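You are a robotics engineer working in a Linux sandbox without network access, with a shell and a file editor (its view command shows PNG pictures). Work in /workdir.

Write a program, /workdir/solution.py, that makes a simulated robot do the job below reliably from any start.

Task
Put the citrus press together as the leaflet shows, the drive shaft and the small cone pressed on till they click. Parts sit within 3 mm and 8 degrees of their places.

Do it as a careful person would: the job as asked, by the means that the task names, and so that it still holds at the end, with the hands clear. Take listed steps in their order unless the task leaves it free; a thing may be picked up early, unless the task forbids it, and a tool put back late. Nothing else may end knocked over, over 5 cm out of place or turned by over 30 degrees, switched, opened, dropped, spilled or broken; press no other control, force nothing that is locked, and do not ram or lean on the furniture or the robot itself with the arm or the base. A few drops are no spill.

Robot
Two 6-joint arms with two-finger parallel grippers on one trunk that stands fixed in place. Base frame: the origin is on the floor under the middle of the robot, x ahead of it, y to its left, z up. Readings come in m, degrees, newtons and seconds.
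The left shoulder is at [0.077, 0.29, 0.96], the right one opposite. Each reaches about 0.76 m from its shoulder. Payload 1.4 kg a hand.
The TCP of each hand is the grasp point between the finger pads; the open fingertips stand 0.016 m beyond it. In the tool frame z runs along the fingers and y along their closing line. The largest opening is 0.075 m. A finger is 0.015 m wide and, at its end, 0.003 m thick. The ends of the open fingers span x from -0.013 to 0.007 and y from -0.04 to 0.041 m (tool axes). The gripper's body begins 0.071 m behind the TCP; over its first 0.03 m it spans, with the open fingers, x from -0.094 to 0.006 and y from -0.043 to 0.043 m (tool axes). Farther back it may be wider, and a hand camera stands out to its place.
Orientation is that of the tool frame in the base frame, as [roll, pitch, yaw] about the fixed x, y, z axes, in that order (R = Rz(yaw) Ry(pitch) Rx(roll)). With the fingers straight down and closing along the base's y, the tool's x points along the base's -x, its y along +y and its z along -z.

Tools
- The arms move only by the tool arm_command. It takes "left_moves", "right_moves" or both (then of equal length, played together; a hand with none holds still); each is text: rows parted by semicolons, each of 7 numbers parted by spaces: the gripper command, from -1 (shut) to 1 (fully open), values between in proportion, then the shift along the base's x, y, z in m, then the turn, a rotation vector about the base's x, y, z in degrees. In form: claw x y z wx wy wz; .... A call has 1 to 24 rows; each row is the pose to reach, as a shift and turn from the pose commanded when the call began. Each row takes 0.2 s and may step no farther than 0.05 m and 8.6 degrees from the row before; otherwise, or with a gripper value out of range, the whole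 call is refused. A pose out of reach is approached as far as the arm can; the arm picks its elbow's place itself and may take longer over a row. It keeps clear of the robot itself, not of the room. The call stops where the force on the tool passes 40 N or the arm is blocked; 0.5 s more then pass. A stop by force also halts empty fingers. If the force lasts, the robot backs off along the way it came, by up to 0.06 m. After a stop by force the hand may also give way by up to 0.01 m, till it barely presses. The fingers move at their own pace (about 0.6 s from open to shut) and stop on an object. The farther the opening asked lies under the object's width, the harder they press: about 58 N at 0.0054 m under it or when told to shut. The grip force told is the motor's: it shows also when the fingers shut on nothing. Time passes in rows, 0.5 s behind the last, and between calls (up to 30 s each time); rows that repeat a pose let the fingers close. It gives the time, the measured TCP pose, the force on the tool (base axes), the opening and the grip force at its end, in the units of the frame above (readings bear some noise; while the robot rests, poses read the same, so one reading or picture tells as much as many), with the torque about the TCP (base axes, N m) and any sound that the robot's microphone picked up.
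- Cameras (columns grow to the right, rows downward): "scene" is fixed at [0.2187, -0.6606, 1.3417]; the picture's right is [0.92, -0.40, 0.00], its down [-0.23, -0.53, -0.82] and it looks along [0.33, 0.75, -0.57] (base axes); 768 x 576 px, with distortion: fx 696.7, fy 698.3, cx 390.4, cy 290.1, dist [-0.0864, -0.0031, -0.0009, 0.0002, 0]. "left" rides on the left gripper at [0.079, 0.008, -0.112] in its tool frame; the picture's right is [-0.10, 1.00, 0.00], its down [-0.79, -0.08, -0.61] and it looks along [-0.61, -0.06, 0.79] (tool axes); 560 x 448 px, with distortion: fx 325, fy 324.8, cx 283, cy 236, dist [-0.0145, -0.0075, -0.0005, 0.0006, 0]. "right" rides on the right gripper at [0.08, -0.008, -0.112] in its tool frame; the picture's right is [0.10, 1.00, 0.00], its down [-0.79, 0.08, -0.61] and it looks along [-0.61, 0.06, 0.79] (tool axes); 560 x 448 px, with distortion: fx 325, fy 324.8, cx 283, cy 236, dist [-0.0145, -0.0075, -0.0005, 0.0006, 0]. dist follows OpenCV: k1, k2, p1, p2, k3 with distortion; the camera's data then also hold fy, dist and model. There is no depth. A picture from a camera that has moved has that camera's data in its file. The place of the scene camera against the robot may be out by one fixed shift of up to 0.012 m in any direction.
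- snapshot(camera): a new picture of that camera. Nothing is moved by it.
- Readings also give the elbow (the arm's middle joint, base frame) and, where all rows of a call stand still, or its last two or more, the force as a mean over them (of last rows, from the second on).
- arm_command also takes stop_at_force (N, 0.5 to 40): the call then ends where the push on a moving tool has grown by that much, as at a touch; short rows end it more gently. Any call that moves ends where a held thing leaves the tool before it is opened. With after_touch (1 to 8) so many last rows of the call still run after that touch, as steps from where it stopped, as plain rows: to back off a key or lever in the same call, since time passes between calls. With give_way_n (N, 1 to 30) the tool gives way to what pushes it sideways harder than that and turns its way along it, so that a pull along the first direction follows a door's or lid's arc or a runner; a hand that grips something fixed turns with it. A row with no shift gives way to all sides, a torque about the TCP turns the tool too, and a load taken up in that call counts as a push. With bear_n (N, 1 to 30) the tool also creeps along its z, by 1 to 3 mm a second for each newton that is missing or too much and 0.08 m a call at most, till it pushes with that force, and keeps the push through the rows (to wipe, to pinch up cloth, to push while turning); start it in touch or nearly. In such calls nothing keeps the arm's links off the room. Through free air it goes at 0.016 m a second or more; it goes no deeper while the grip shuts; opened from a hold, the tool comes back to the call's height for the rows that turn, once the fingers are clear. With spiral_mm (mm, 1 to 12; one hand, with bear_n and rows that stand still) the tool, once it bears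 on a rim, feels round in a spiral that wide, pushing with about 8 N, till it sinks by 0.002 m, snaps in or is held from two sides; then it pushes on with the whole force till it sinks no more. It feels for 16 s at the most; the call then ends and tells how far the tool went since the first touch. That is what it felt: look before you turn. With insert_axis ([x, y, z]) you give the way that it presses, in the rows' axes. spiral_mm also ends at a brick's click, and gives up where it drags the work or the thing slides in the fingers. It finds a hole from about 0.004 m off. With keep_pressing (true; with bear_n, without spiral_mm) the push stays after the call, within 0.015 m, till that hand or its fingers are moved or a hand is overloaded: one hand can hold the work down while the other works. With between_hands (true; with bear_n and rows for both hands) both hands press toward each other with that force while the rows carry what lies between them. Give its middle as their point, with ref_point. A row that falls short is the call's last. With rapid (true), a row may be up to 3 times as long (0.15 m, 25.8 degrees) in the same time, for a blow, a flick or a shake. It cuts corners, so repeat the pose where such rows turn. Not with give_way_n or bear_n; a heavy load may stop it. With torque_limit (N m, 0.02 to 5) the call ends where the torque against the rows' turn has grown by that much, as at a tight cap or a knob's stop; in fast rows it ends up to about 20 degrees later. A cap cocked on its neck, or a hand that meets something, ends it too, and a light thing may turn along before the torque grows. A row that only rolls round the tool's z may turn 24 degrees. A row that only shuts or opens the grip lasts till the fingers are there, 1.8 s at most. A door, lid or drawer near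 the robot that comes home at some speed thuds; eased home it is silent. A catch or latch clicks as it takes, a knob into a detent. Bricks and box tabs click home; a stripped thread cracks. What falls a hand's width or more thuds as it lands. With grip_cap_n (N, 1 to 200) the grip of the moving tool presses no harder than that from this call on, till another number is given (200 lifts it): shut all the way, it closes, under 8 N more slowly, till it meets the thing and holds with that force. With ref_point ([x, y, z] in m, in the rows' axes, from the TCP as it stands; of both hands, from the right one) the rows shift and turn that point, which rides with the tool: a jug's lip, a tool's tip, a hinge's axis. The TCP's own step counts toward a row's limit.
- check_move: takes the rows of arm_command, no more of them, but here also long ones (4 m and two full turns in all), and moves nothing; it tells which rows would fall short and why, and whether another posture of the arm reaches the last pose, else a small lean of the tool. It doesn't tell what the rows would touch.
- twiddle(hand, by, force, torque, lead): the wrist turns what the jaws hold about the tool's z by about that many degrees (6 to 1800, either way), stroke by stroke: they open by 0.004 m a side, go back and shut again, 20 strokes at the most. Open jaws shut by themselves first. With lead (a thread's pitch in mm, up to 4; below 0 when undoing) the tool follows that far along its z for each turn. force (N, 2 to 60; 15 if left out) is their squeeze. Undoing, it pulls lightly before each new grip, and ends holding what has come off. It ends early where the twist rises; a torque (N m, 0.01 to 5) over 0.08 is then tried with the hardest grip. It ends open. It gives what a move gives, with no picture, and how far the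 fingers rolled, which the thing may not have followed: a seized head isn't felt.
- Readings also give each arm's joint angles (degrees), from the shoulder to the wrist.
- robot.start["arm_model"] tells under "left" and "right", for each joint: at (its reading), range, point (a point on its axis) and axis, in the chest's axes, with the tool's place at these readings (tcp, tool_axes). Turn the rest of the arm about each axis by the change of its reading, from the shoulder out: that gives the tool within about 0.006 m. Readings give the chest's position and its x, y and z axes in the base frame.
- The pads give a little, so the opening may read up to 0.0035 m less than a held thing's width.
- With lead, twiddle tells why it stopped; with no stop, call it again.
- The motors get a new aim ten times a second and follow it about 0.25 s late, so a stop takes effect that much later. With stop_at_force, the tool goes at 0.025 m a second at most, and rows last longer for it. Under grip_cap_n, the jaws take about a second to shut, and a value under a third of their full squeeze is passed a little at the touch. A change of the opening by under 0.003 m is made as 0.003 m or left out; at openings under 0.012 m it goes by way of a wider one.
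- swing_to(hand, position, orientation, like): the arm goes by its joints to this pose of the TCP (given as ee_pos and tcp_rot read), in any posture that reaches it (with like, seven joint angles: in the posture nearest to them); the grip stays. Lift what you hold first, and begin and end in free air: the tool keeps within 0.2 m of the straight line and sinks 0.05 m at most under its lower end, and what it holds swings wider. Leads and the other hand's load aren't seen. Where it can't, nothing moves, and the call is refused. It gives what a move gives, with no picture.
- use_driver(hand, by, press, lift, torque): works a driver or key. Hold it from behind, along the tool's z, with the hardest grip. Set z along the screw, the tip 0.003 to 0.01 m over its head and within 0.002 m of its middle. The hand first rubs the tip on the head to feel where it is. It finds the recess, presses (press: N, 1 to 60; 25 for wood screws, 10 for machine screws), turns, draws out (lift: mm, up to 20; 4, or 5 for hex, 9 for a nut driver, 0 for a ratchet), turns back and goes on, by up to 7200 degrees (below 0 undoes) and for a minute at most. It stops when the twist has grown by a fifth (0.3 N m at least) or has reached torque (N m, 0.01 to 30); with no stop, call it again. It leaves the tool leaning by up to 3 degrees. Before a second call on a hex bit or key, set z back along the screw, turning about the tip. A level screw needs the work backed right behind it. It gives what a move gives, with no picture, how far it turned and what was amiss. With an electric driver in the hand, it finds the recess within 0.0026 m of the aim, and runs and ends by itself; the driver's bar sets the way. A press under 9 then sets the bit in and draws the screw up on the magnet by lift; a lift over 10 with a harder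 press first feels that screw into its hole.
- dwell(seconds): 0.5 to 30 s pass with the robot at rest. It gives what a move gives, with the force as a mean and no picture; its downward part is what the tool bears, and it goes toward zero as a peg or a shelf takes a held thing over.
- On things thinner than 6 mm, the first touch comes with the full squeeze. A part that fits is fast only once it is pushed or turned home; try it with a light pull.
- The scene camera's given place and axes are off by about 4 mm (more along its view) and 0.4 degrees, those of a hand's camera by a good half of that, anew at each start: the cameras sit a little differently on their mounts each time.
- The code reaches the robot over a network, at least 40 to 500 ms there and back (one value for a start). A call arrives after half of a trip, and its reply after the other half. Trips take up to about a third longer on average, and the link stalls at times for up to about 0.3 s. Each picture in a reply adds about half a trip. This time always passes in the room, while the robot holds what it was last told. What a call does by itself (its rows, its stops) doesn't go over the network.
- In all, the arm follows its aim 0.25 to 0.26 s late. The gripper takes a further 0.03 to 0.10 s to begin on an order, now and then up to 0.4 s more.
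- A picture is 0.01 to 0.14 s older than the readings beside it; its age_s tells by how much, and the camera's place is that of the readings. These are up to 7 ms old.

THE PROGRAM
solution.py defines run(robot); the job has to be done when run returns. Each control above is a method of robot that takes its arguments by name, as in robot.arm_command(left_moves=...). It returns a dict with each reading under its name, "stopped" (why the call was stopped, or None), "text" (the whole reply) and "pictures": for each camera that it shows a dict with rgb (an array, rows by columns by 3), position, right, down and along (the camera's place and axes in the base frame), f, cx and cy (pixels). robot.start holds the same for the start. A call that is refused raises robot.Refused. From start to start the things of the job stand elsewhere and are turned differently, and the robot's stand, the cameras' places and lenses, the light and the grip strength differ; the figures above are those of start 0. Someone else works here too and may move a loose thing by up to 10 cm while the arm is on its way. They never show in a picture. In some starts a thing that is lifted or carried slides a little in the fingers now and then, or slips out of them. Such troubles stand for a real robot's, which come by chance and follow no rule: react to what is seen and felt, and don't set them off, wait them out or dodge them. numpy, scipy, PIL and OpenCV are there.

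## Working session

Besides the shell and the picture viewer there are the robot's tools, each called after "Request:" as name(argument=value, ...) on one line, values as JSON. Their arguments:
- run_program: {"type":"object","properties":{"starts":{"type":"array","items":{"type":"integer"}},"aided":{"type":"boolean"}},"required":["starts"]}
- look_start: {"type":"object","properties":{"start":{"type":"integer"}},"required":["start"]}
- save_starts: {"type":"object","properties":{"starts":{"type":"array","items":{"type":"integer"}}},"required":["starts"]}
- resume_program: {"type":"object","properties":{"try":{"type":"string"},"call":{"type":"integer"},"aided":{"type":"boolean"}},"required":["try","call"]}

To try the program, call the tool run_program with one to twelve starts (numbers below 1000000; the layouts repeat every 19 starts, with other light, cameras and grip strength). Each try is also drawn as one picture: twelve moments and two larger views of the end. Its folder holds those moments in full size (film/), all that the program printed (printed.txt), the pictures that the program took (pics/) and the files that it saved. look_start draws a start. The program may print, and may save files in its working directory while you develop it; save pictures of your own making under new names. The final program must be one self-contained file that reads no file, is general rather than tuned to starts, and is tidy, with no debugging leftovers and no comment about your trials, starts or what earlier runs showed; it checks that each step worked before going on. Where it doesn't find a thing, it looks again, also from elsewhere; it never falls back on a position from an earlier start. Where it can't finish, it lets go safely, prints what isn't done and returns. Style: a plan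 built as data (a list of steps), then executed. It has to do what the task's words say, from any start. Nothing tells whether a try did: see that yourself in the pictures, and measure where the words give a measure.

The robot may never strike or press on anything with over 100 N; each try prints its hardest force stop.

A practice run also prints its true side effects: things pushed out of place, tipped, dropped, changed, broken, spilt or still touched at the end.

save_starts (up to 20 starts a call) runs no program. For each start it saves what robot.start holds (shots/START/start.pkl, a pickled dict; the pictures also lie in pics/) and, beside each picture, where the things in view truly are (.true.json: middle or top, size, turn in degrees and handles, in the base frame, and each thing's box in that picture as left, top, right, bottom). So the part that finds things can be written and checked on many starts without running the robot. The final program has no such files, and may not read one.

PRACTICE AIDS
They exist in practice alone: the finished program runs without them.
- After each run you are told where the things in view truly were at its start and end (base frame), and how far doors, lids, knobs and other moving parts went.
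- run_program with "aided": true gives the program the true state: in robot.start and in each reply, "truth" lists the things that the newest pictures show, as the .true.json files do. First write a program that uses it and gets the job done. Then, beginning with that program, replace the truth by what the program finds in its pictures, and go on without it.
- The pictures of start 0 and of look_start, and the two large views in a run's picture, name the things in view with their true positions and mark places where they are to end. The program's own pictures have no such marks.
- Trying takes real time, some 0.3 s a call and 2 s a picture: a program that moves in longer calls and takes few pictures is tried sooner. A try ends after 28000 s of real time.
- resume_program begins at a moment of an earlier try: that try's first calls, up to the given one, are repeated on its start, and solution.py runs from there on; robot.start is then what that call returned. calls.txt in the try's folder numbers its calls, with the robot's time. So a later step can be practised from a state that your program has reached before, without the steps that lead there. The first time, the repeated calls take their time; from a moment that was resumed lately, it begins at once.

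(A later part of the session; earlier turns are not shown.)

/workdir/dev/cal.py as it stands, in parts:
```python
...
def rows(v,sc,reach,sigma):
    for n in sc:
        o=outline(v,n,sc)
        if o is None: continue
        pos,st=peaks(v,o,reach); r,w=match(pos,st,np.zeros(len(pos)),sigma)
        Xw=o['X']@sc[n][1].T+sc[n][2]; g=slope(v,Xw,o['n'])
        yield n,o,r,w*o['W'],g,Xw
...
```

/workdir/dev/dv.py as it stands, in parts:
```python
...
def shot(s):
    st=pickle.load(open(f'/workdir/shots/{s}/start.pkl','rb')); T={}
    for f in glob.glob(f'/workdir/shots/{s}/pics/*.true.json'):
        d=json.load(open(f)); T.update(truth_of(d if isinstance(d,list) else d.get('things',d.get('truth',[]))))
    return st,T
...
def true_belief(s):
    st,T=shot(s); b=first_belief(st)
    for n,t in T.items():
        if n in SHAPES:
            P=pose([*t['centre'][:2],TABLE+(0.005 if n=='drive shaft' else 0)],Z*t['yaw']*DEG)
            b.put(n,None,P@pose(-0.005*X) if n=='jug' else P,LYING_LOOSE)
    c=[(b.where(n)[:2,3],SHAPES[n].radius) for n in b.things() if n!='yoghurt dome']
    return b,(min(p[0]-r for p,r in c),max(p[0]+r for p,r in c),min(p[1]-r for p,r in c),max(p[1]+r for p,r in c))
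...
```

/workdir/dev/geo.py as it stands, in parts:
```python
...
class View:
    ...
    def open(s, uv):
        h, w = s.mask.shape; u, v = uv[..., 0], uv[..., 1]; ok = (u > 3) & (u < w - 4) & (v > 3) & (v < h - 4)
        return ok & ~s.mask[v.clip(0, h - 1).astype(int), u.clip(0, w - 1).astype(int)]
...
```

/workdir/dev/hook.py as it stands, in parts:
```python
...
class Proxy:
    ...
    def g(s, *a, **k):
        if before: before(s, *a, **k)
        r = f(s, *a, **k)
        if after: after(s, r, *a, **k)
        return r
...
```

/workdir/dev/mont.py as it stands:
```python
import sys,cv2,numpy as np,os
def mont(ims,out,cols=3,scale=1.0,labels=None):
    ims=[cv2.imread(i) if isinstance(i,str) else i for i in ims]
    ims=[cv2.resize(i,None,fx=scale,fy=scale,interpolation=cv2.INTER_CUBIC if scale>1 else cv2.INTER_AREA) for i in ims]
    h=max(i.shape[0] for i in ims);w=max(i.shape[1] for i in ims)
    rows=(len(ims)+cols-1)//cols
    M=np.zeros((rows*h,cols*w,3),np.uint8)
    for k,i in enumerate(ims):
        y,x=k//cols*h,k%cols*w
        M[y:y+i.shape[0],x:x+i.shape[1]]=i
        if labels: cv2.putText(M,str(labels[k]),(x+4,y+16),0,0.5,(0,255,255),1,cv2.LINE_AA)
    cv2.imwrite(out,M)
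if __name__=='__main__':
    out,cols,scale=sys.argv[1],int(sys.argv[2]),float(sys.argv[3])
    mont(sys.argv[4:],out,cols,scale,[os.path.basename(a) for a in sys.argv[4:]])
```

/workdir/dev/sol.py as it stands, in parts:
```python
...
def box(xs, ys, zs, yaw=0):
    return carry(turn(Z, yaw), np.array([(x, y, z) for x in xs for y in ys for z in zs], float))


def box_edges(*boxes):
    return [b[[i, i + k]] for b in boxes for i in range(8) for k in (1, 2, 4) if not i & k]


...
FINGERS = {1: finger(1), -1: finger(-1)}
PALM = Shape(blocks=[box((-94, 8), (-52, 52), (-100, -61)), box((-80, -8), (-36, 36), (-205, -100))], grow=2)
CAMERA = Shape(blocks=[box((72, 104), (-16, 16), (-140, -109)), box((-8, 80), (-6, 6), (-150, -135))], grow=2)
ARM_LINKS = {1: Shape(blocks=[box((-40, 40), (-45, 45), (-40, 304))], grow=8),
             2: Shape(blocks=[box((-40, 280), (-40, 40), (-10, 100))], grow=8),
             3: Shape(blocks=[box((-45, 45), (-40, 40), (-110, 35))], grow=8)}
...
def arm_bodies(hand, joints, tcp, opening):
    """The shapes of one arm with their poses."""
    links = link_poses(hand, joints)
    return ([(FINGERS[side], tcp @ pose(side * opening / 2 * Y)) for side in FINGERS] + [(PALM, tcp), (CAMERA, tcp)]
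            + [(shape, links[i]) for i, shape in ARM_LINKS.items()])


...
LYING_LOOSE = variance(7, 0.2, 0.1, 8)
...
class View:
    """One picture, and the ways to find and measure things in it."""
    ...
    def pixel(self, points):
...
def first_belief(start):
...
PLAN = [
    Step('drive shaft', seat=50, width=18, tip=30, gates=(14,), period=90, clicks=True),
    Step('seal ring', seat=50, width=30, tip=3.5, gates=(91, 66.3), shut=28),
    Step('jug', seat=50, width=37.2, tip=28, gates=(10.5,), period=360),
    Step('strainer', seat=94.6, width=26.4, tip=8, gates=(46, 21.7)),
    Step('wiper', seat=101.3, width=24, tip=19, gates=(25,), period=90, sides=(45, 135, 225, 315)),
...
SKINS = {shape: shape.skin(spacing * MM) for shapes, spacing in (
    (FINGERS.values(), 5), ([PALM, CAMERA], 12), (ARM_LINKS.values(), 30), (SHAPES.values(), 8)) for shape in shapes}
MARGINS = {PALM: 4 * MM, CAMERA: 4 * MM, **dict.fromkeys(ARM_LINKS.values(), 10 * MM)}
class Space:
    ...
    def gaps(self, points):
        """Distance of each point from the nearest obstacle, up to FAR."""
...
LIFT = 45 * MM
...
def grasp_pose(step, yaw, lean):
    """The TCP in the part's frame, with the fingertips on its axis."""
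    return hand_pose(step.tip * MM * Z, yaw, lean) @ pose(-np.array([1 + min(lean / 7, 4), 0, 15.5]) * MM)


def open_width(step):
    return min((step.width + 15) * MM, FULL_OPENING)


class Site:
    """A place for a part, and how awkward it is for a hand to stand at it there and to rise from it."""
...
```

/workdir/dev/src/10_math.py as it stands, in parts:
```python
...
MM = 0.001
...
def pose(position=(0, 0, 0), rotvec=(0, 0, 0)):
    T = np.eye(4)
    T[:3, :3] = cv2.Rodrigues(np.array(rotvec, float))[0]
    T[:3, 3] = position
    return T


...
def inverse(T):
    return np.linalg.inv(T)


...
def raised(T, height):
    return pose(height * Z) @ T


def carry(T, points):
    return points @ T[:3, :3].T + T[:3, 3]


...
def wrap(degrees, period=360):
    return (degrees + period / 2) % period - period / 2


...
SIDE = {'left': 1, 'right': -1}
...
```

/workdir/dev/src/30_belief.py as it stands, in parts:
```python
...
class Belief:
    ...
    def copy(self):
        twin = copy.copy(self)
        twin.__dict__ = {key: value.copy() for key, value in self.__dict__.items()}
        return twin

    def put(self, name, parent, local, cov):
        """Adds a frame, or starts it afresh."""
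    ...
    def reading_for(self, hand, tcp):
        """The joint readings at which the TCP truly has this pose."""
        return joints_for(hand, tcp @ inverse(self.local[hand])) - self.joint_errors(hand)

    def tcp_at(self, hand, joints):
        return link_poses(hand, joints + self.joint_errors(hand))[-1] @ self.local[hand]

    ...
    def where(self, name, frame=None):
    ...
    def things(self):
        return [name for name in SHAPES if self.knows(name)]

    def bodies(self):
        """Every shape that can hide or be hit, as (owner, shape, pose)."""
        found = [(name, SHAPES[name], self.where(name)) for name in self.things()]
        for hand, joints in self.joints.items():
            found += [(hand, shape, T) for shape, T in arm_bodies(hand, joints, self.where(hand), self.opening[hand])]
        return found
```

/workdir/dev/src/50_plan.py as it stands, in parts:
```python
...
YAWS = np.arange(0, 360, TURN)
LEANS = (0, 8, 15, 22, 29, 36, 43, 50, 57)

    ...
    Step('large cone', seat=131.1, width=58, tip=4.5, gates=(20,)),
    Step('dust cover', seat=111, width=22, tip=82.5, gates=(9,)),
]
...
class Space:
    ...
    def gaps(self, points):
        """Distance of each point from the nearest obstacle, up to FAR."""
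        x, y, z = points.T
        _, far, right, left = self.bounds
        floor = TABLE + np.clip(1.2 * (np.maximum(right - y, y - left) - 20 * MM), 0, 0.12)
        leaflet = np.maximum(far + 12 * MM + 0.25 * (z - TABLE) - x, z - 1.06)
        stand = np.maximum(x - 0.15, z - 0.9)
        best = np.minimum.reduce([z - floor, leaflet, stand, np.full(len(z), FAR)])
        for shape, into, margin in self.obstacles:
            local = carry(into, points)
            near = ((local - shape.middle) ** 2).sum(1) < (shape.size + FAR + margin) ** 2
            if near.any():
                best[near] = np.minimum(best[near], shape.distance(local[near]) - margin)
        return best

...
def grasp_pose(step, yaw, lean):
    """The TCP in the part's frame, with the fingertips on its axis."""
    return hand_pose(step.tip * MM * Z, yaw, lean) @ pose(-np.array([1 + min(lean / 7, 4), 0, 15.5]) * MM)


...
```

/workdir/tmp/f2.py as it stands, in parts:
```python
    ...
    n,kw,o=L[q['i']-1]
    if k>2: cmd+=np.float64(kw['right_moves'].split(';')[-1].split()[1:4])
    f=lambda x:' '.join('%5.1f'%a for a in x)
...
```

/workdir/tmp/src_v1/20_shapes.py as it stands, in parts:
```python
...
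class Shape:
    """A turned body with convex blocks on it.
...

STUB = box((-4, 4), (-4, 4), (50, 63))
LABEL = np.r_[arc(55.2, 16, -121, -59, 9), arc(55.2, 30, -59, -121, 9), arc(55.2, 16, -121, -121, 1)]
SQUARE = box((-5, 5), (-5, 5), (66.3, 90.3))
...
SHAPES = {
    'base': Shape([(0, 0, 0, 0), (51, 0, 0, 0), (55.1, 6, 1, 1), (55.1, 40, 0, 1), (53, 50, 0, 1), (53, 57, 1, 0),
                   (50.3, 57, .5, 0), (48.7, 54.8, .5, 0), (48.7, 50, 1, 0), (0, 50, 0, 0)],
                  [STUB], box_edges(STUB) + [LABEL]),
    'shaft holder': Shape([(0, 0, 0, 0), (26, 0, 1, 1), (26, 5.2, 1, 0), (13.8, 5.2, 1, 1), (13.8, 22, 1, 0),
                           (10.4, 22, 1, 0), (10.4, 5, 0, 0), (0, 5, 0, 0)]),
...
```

View /workdir/tmp/a.png

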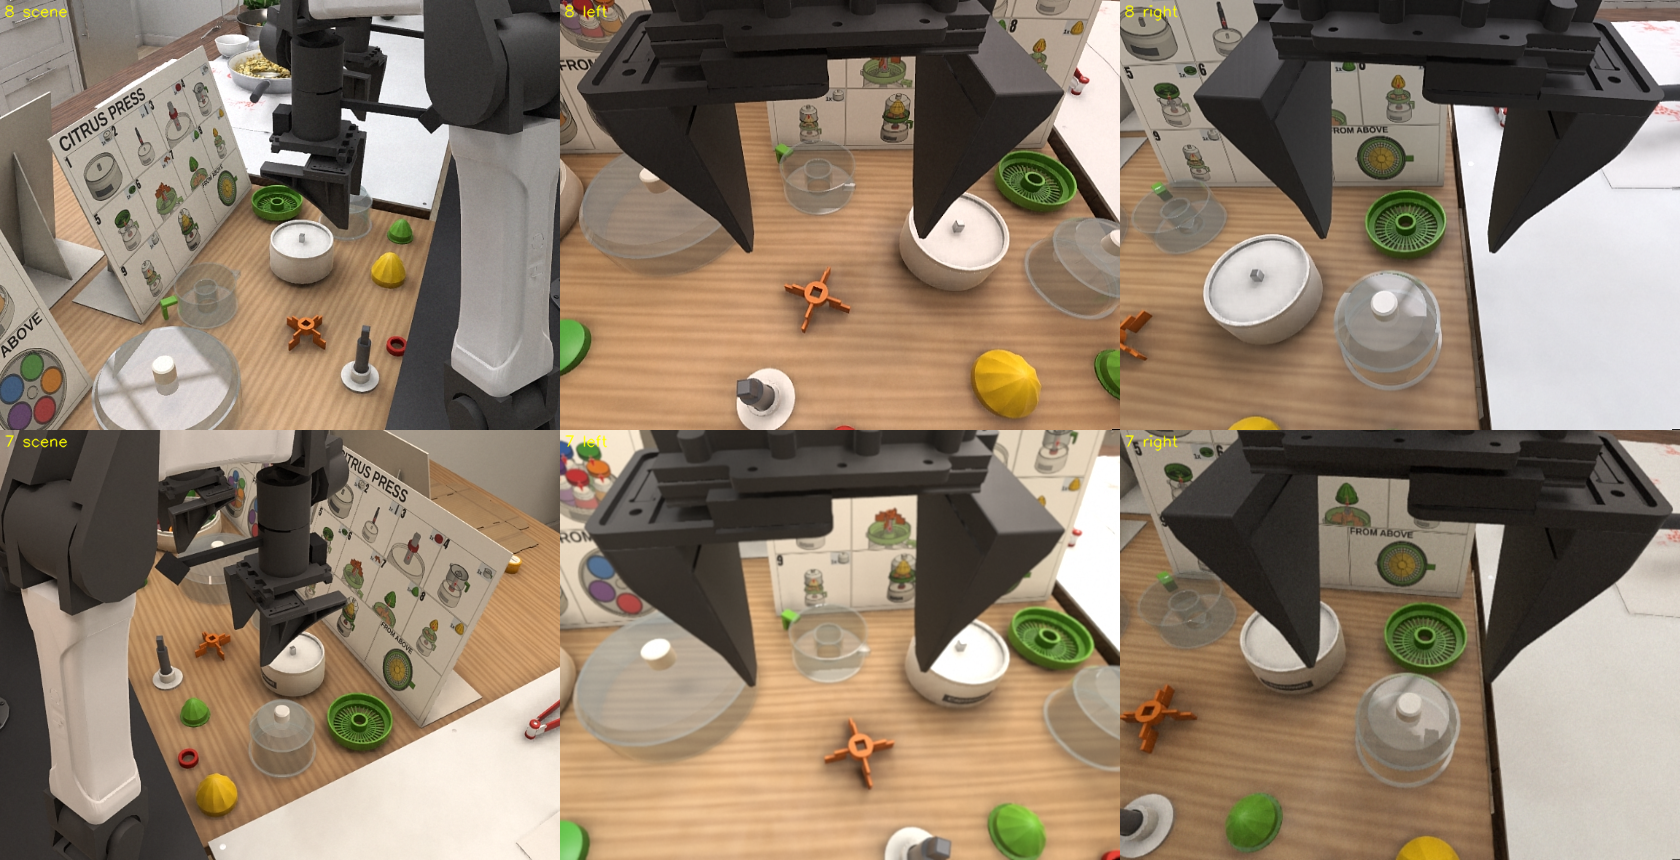

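```bash
cd /workdir; python - <<'E'
import sys; sys.path.insert(0,'/workdir/dev')
from dv import *
ims=[];lab=[]
for s in range(19):
    st,T=shot(s); p=st['pictures']['scene']; print(s,np.round(p['position'],2),np.round(p['along'],2))
    b=first_belief(st); v=View('scene',p); im=np.ascontiguousarray(p['rgb'][:,:,::-1]).copy()
    im=np.clip(im.astype(float)**0.75*4,0,255).astype(np.uint8)
    into=inverse(b.where('scene lens'))
    for z,col in ((.9,(0,0,255)),(.74,(255,0,0))):
        P=np.array([(.15,y,z) for y in np.arange(-.45,.451,.01)]); c=carry(into,P); px=v.pixel(c)
        for q,d in zip(px,c[:,2]):
            if d>0.05: cv2.circle(im,tuple(np.int32(q)),2,col,-1)
    ims.append(cv2.resize(im,(384,288))); lab.append(str(s))
mont(ims,'/workdir/tmp/a.png',5,1,lab)
E
```

```text
0 [ 0.22 -0.66  1.34] [ 0.33  0.75 -0.57]
1 [0.08 0.77 1.76] [ 0.31 -0.57 -0.77]
2 [0.18 0.57 1.36] [ 0.25 -0.78 -0.57]
3 [0.09 0.34 2.08] [ 0.27 -0.29 -0.92]
4 [ 0.29 -0.13  1.67] [ 0.19  0.25 -0.95]
5 [-0.1  -0.87  1.62] [ 0.42  0.68 -0.6 ]
6 [0.24 0.5  1.46] [ 0.26 -0.68 -0.69]
7 [ 0.11 -0.6   1.39] [ 0.35  0.66 -0.67]
8 [0.15 0.6  1.34] [ 0.29 -0.78 -0.56]
9 [0.2  0.48 1.53] [ 0.34 -0.51 -0.79]
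10 [ 0.16 -0.87  1.65] [ 0.26  0.71 -0.66]
11 [0.28 0.51 1.56] [ 0.21 -0.55 -0.81]
12 [-0.   -0.78  1.55] [ 0.45  0.69 -0.57]
13 [0.03 0.17 2.03] [ 0.22 -0.14 -0.97]
14 [ 0.18 -0.55  1.31] [ 0.26  0.8  -0.54]
15 [ 0.1  -0.93  1.64] [ 0.26  0.68 -0.69]
16 [ 0.28 -0.53  1.43] [ 0.14  0.72 -0.68]
17 [0.25 0.55 1.38] [ 0.15 -0.72 -0.68]
18 [0.18 0.49 1.46] [ 0.29 -0.65 -0.7 ]
```

View /workdir/tmp/a.png

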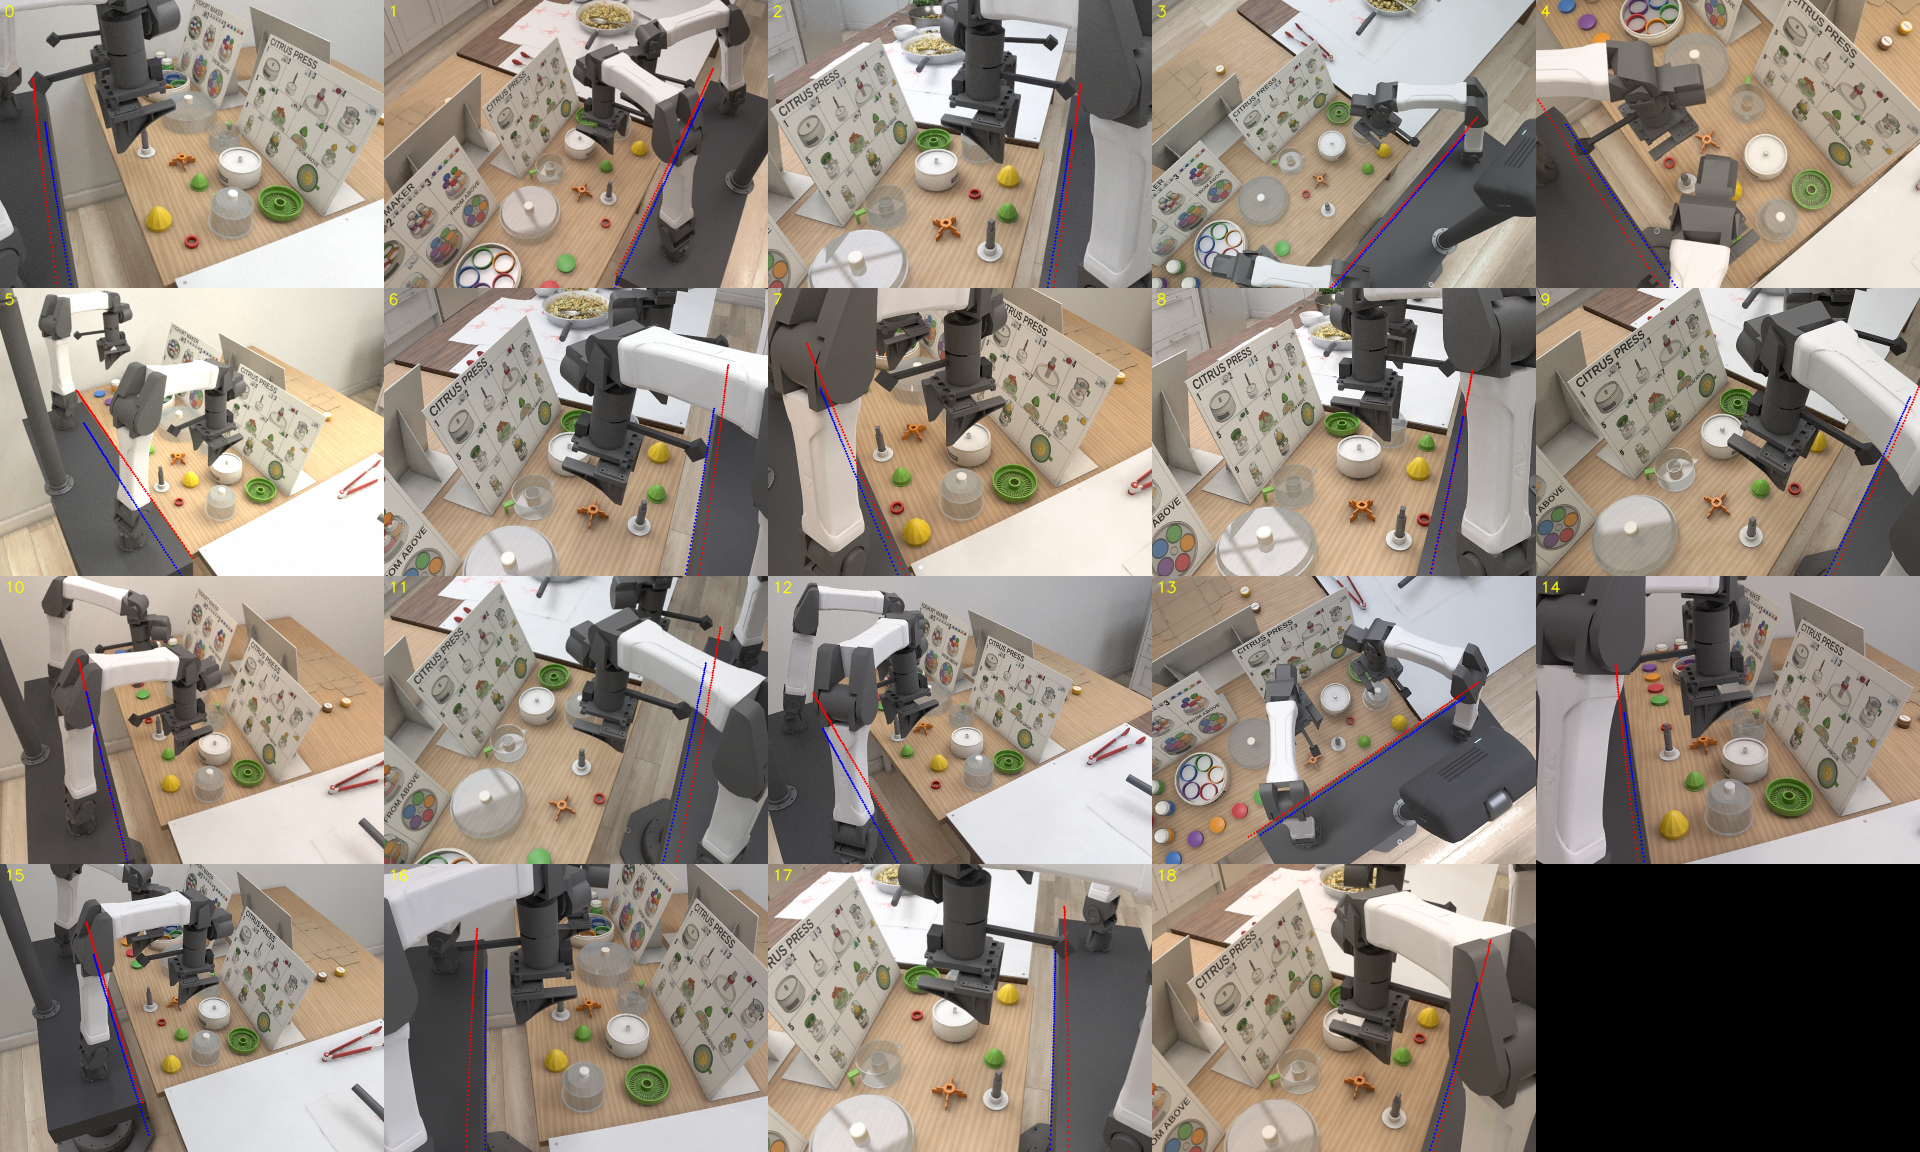

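```bash
cd /workdir; cat > tmp/pl.py <<'E'
import sys; sys.path.insert(0,'/workdir/dev')
from dv import *
x1,z0,z1,y1,x0=map(float,sys.argv[1:6])
ims=[];lab=[]
for s in (15,5,10,16,17,8):
    st,T=shot(s); p=st['pictures']['scene']
    b=first_belief(st); v=View('scene',p); im=np.ascontiguousarray(p['rgb'][:,:,::-1]).copy()
    im=np.clip((im/255.)**0.45*300,0,255).astype(np.uint8)
    into=inverse(b.where('scene lens'))
    for e in box_edges(box((x0,x1),(-y1,y1),(z0,z1))):
        P=np.linspace(e[0],e[1],int(np.linalg.norm(e[0]-e[1])/.02)+2); c=carry(into,P); px=v.pixel(c)
        for q,d in zip(px,c[:,2]):
            if d>0.05: cv2.circle(im,tuple(np.int32(q)),1,(0,0,255),-1)
    im=im[100:,:400] if p['position'][1]<0 else im[100:,368:]
    ims.append(cv2.resize(im,None,fx=1.5,fy=1.5)); lab.append(str(s))
mont(ims,'/workdir/tmp/a.png',3,1,lab)
E
python tmp/pl.py .15 .83 .893 .38 -.1
```

```text
(no output)
```

View /workdir/tmp/a.png

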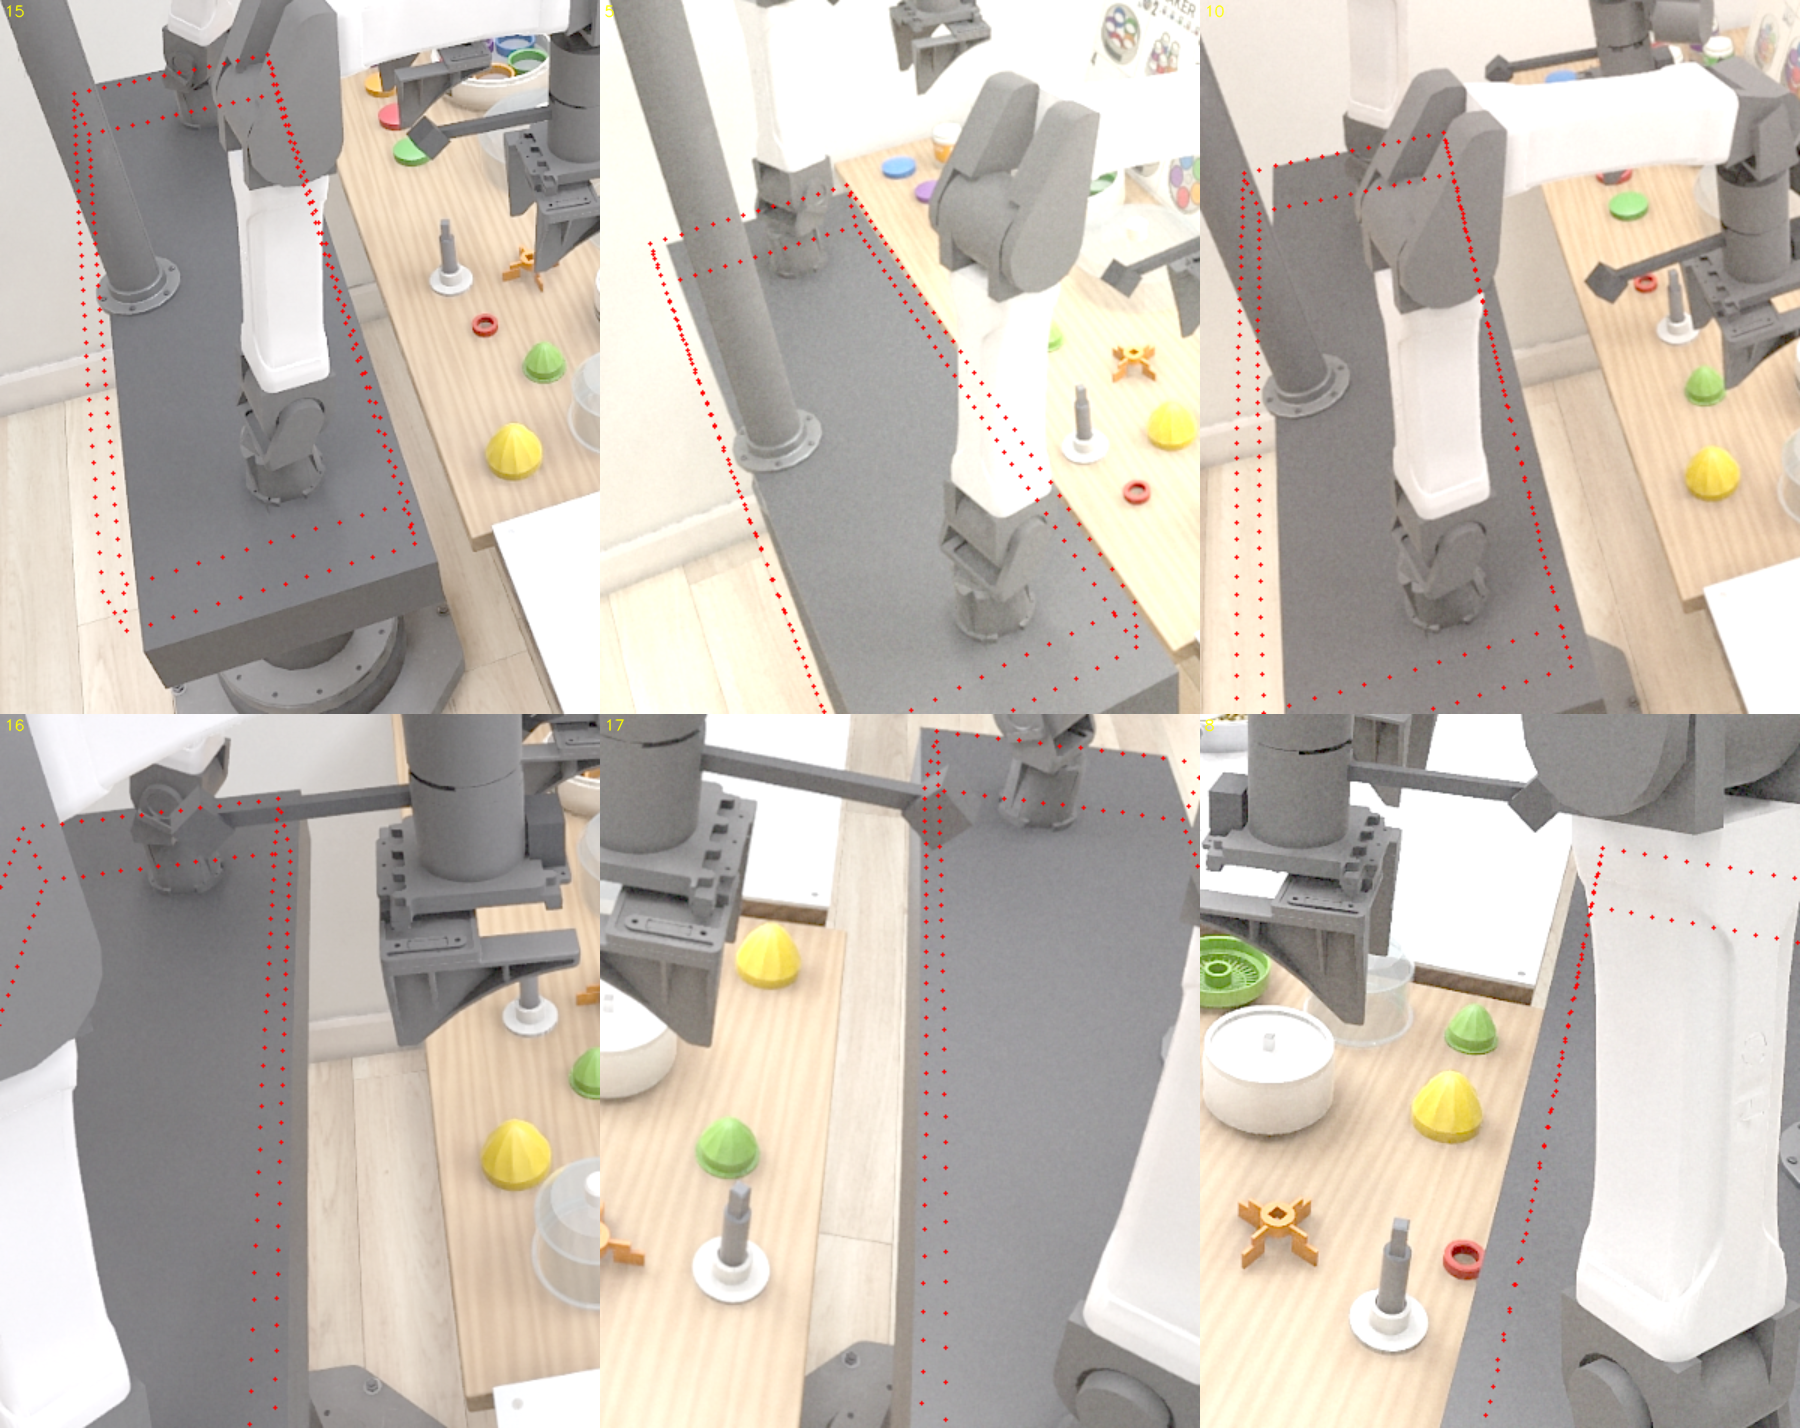

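```bash
cd /workdir; python tmp/pl.py .168 .82 .88 .415 -.085
```

```text
(no output)
```

View /workdir/tmp/a.png

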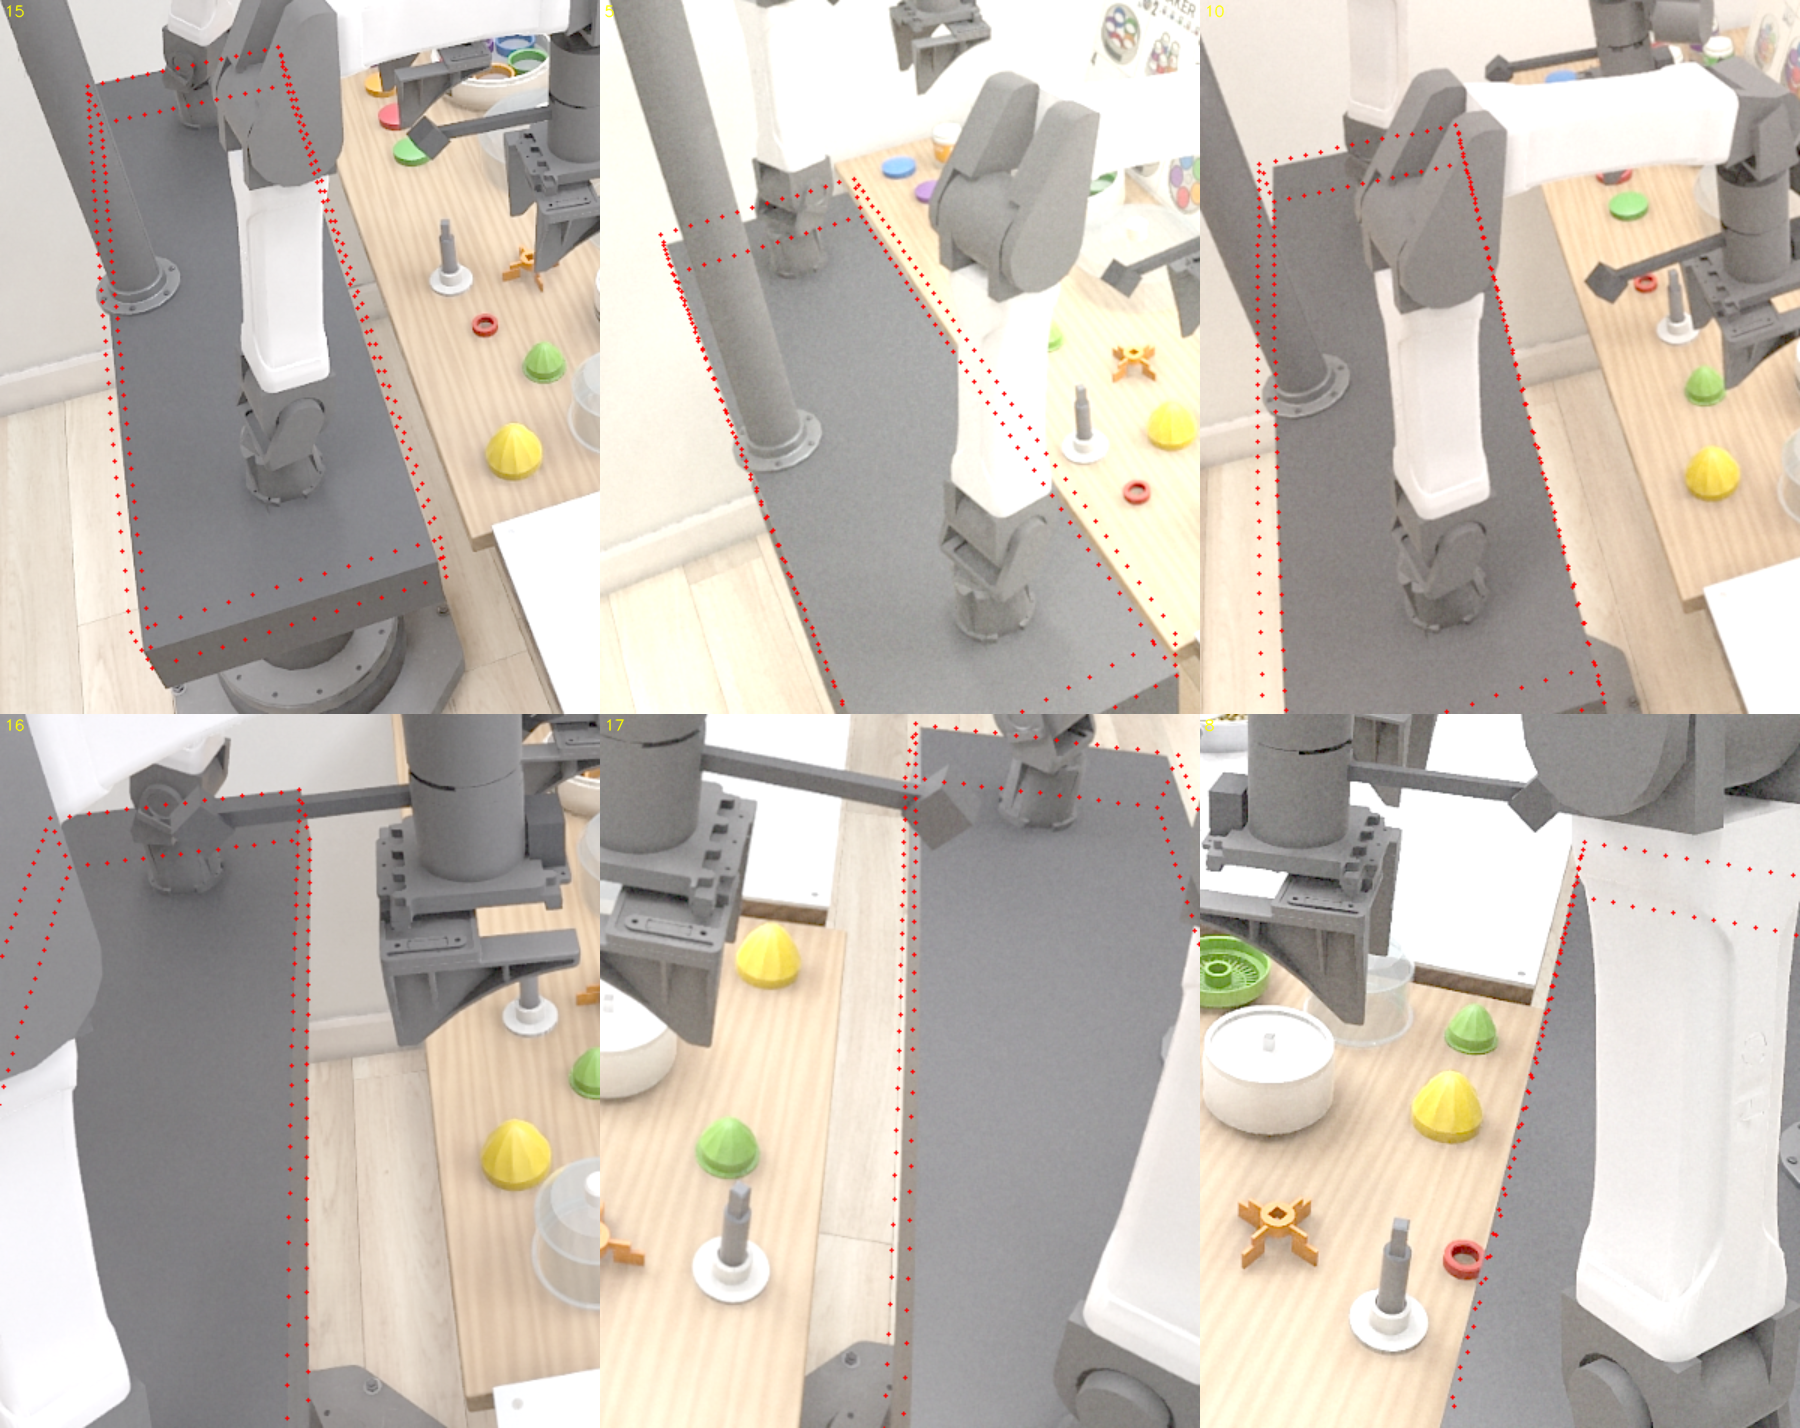

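```bash
cd /workdir
cat > dev/ed.py <<'E'
M='dev/src/10_math.py'; S='dev/src/20_shapes.py'; B='dev/src/30_belief.py'; V='dev/src/40_vision.py'; P='dev/src/50_plan.py'; R='dev/src/60_rig.py'; J='dev/src/70_job.py'; H='dev/hook.py'
def sub(path, old, new, count=1):
    s=open(path).read(); assert s.count(old)>=1, (path, old); open(path,'w').write(s.replace(old,new,count))
def cut(path, a, b, new):
    s=open(path).read(); i=s.index(a); j=s.index(b,i+1); open(path,'w').write(s[:i]+new+s[j:])
E
python - <<'E'
import sys; sys.path.insert(0,'dev')
from ed import *
sub(S,"\nSTUB = box","STAND = Shape(blocks=[box((-80, 166), (-420, 420), (828, 892))])\n\nSTUB = box")
sub(B,"        found = [(name, SHAPES[name], self.where(name)) for name in self.things()]","        found = [(name, SHAPES[name], self.where(name)) for name in self.things()] + [('stand', STAND, np.eye(4))]")
sub(P,"        stand = np.maximum(x - 0.15, z - 0.9)\n","")
sub(P,"leaflet, stand, np.full","leaflet, np.full")
sub(P,"LEANS = (0, 8,","LEANS = (-34, -27, -14, 0, 8,")
sub(P,"min(lean / 7, 4)","np.clip(lean / 7, -4, 4)")
sub(P,"seat=111,","seat=111.7,")
E
dev/build.sh dev/hook.py; (python tmp/p1.py 8 7 13 > tmp/pa.txt &  python tmp/p1.py 14 18 1 > tmp/pb.txt; wait); cat tmp/pa.txt tmp/pb.txt
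```

```text
8 25s shad:l-39/0 3.3 | rins:NONE | jugj:l-40/22 1.8 | strs:r19/22 1.6 | wipw:l-67/22 1.9 | cons:r73/0 4.0 | conl:r73/27 4.6 | covd:r22/22 1.4
7 25s shad:r82/22 1.9 | rins:l-164/43 5.9 | jugj:l50/22 2.5 | strs:r18/22 1.5 | wipw:l-36/22 1.5 | cons:l-80/22 1.8 | conl:NONE | covd:l-55/29 1.7
13 22s shad:r56/22 1.6 | rins:r42/36 2.9 | jugj:l50/22 2.4 | strs:r15/22 1.5 | wipw:r130/22 2.3 | cons:r83/15 2.4 | conl:NONE | covd:r28/22 1.4
14 21s shad:r74/22 1.9 | rins:r84/43 3.6 | jugj:l35/22 2.5 | strs:r36/22 1.6 | wipw:l-44/22 1.9 | cons:l-57/22 1.7 | conl:r74/34 7.6 | covd:l-59/22 1.4
18 17s shad:r83/22 2.0 | rins:l-84/36 3.3 | jugj:l50/36 3.6 | strs:r29/22 1.7 | wipw:r48/22 1.6 | cons:r61/22 1.8 | conl:l-84/29 1.7 | covd:r16/22 1.3
1 15s shad:r57/22 1.8 | rins:r71/36 3.0 | jugj:l50/29 3.7 | strs:r25/29 1.8 | wipw:l-40/22 2.0 | cons:l-22/22 1.7 | conl:l-52/22 1.3 | covd:l-47/36 2.0
```

```bash
cd /workdir; cat > tmp/p2.py <<'E'
import sys; sys.path.insert(0,'dev')
from dv import *
s=int(sys.argv[1]); k=int(sys.argv[2]); b,bounds=true_belief(s)
for st in PLAN[:k]: b.put(st.part,'base',pose(st.seat*MM*Z),LYING_LOOSE)
st=PLAN[k]; print({n:tuple(np.round(b.where(n)[:2,3]*1000)) for n in b.things() if b.parent[n] is None})
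site=Site(b,bounds,st,pose(b.where(st.part)[:3,3]),LIFT); rows=[]
names={PALM:'palm',CAMERA:'cam',FINGERS[1]:'f',FINGERS[-1]:'f',ARM_LINKS[2]:'l2',ARM_LINKS[3]:'l3'}
for h in SIDE:
  sp=site.spaces[h]
  for lean in range(-38,60,4):
    for yaw in range(0,360,10):
        tcp=site.place@grasp_pose(st,yaw,lean); qs=[sp.belief.reading_for(h,raised(tcp,z)) for z in (0,.022,.045)]
        room=min(map(joint_room,qs))
        if room<-6: continue
        best=(9,)
        for i,q in enumerate(qs):
            for sh,T in arm_bodies(h,q,sp.belief.tcp_at(h,q),open_width(st)):
                if sh in names:
                    p=carry(T,SKINS[sh]); g=sp.gaps(p)-MARGINS.get(sh,0); j=g.argmin()
                    best=min(best,(g[j],names[sh],i,tuple(np.round(p[j]*1000)),tuple(np.round(SKINS[sh][j]*1000))))
        rows.append((round(best[0]*1000,1),h,lean,int(wrap(yaw)),round(room),np.round(qs[0]).astype(int).tolist())+tuple(str(x).replace('np.float64','') for x in best[1:]))
for r in sorted(rows,reverse=True)[:14]: print(r)
E
(python tmp/p2.py 8 1 > tmp/pa.txt &  python tmp/p2.py 7 6 > tmp/pb.txt; wait);  python tmp/p2.py 13 6 > tmp/pc.txt; cat tmp/p[abc].txt | sed 's/np.float64//g'
```

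```text
{'base': ((371.0), (-76.0)), 'shaft holder': ((217.0), (122.0)), 'seal ring': ((179.0), (53.0)), 'jug': ((476.0), (76.0)), 'strainer': ((474.0), (-223.0)), 'wiper': ((311.0), (76.0)), 'small cone': ((224.0), (-219.0)), 'large cone': ((223.0), (-98.0)), 'dust cover': ((330.0), (-212.0)), 'yoghurt dome': ((435.0), (255.0))}
((2.0), 'right', -38, -40, 24, [49, 45, 115, 21, 52, 88], 'f', '0', '((164.0), (32.0), (742.0))', '((-6.0), (-3.0), (16.0))')
((1.4), 'right', -34, -30, 28, [50, 48, 106, 33, 57, 78], 'f', '0', '((299.0), (40.0), (756.0))', '((-87.0), (26.0), (-57.0))')
((1.4), 'left', -34, -30, 15, [53, 58, 87, 67, 77, 19], 'f', '0', '((299.0), (40.0), (756.0))', '((-87.0), (26.0), (-57.0))')
((0.6), 'right', -38, -30, 28, [49, 50, 104, 34, 53, 76], 'f', '0', '((295.0), (42.0), (753.0))', '((-81.0), (26.0), (-57.0))')
((0.6), 'left', -38, -30, 11, [53, 62, 82, 72, 76, 18], 'f', '0', '((295.0), (42.0), (753.0))', '((-81.0), (26.0), (-57.0))')
((0.4), 'right', -34, -40, 24, [50, 43, 115, 21, 56, 90], 'cam', '0', '((170.0), (39.0), (892.0))', '((78.0), (-16.0), (-109.0))')
((0.4), 'left', -34, -40, 12, [56, 59, 84, 70, 81, 14], 'cam', '0', '((170.0), (39.0), (892.0))', '((78.0), (-16.0), (-109.0))')
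((-1.3), 'right', -30, 20, 8, [59, 68, 61, 75, 72, 35], 'palm', '0', '((303.0), (59.0), (767.0))', '((-94.0), (-37.0), (-64.0))')
((-1.3), 'right', -30, 10, 15, [57, 64, 70, 67, 69, 43], 'palm', '0', '((294.0), (81.0), (767.0))', '((-94.0), (7.0), (-64.0))')
((-1.3), 'left', -30, 20, 22, [41, 41, 119, 36, 64, 57], 'palm', '0', '((303.0), (59.0), (767.0))', '((-94.0), (-37.0), (-64.0))')
((-1.3), 'left', -30, 10, 25, [43, 44, 113, 43, 67, 49], 'palm', '0', '((294.0), (81.0), (767.0))', '((-94.0), (7.0), (-64.0))')
((-1.6), 'left', -34, 40, 17, [36, 37, 132, 21, 57, 73], 'f', '0', '((229.0), (124.0), (755.0))', '((-66.0), (0.0), (-41.0))')
((-1.6), 'left', -38, 40, 18, [34, 40, 130, 23, 54, 70], 'f', '0', '((207.0), (129.0), (755.0))', '((-52.0), (18.0), (-37.0))')
((-2.4), 'right', -30, 0, 22, [55, 59, 80, 59, 66, 51], 'palm', '0', '((297.0), (75.0), (767.0))', '((-94.0), (22.0), (-64.0))')
{'base': ((431.0), (-24.0)), 'shaft holder': ((235.0), (70.0)), 'large cone': ((219.0), (-185.0)), 'dust cover': ((339.0), (-158.0)), 'yoghurt dome': ((435.0), (305.0))}
((-1.3), 'right', -38, 80, 25, [54, 49, 111, 55, 105, -21], 'f', '2', '((165.0), (-133.0), (849.0))', '((0.0), (26.0), (-57.0))')
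((-2.0), 'right', -34, 80, 24, [54, 45, 115, 51, 104, -22], 'f', '1', '((164.0), (-137.0), (840.0))', '((7.0), (26.0), (-66.0))')
((-2.9), 'right', -30, 80, 22, [53, 42, 119, 47, 103, -24], 'f', '1', '((163.0), (-142.0), (842.0))', '((7.0), (26.0), (-66.0))')
((-3.8), 'right', -26, 80, 21, [52, 38, 122, 43, 102, -25], 'f', '1', '((162.0), (-147.0), (844.0))', '((7.0), (26.0), (-66.0))')
((-3.9), 'right', -10, 70, 16, [45, 25, 135, 29, 94, -25], 'f', '0', '((298.0), (-144.0), (801.0))', '((-55.0), (-24.0), (-52.0))')
((-4.5), 'left', 42, -140, 21, [62, 59, 72, 39, 49, -73], 'f', '0', '((161.0), (-152.0), (862.0))', '((-91.0), (-26.0), (-57.0))')
((-4.7), 'right', -22, 80, 20, [51, 34, 126, 39, 100, -27], 'f', '1', '((161.0), (-152.0), (846.0))', '((7.0), (26.0), (-66.0))')
((-5.1), 'right', -6, 70, 15, [44, 22, 138, 25, 93, -26], 'f', '1', '((161.0), (-162.0), (849.0))', '((7.0), (26.0), (-66.0))')
((-5.1), 'right', -6, -70, 8, [17, 12, 155, 14, 84, 87], 'f', '1', '((161.0), (-208.0), (849.0))', '((7.0), (-26.0), (-66.0))')
((-5.1), 'right', -14, 70, 18, [46, 29, 131, 33, 96, -23], 'f', '0', '((304.0), (-135.0), (800.0))', '((-61.0), (-26.0), (-57.0))')
((-5.6), 'right', -18, 80, 18, [50, 31, 130, 35, 99, -29], 'f', '1', '((160.0), (-157.0), (847.0))', '((7.0), (26.0), (-66.0))')
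((-6.2), 'right', -18, 70, 19, [47, 32, 127, 37, 97, -22], 'f', '0', '((300.0), (-146.0), (800.0))', '((-45.0), (-26.0), (-57.0))')
((-6.3), 'right', -22, 70, 21, [48, 36, 124, 41, 98, -21], 'f', '0', '((301.0), (-143.0), (796.0))', '((-45.0), (-26.0), (-57.0))')
((-6.3), 'right', -26, 70, 22, [48, 39, 120, 45, 99, -20], 'f', '0', '((301.0), (-143.0), (792.0))', '((-42.0), (-26.0), (-57.0))')
{'base': ((417.0), (-27.0)), 'shaft holder': ((278.0), (53.0)), 'large cone': ((219.0), (-178.0)), 'dust cover': ((346.0), (-160.0)), 'yoghurt dome': ((435.0), (305.0))}
((3.3), 'right', -26, 70, 23, [49, 40, 118, 46, 99, -19], 'f', '0', '((183.0), (-162.0), (743.0))', '((-6.0), (3.0), (16.0))')
((3.2), 'right', -30, 70, 24, [50, 44, 114, 51, 100, -18], 'f', '0', '((183.0), (-163.0), (743.0))', '((-6.0), (3.0), (16.0))')
((3.1), 'right', -34, 70, 26, [51, 47, 110, 55, 101, -16], 'f', '0', '((183.0), (-163.0), (743.0))', '((-6.0), (3.0), (16.0))')
((3.0), 'right', -38, 70, 22, [51, 51, 106, 59, 102, -15], 'f', '0', '((183.0), (-163.0), (743.0))', '((-6.0), (3.0), (16.0))')
((1.9), 'right', -22, 70, 21, [49, 36, 122, 42, 98, -20], 'f', '1', '((168.0), (-136.0), (846.0))', '((7.0), (26.0), (-66.0))')
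((0.1), 'right', -18, 70, 20, [48, 33, 126, 38, 97, -21], 'f', '2', '((166.0), (-141.0), (870.0))', '((7.0), (26.0), (-66.0))')
((-1.3), 'right', -38, 80, 25, [55, 50, 109, 56, 105, -20], 'f', '2', '((165.0), (-126.0), (849.0))', '((0.0), (26.0), (-57.0))')
((-1.6), 'right', -14, 70, 18, [47, 29, 130, 34, 95, -22], 'f', '2', '((164.0), (-145.0), (871.0))', '((7.0), (26.0), (-66.0))')
((-2.0), 'right', -34, 80, 25, [54, 46, 113, 52, 104, -22], 'f', '1', '((164.0), (-130.0), (840.0))', '((7.0), (26.0), (-66.0))')
((-2.9), 'right', -30, 80, 23, [54, 42, 117, 48, 103, -23], 'f', '2', '((163.0), (-135.0), (865.0))', '((7.0), (26.0), (-66.0))')
((-3.4), 'right', -10, 70, 17, [46, 26, 133, 30, 94, -24], 'f', '2', '((163.0), (-150.0), (871.0))', '((7.0), (26.0), (-66.0))')
((-3.4), 'right', -10, -70, 8, [16, 14, 154, 13, 80, 86], 'f', '1', '((163.0), (-206.0), (848.0))', '((7.0), (-26.0), (-66.0))')
((-3.8), 'right', -26, 80, 22, [53, 39, 121, 44, 102, -25], 'f', '2', '((162.0), (-140.0), (867.0))', '((7.0), (26.0), (-66.0))')
((-4.5), 'left', 42, -140, 22, [62, 57, 74, 38, 49, -74], 'f', '1', '((161.0), (-145.0), (884.0))', '((-91.0), (-26.0), (-57.0))')
```

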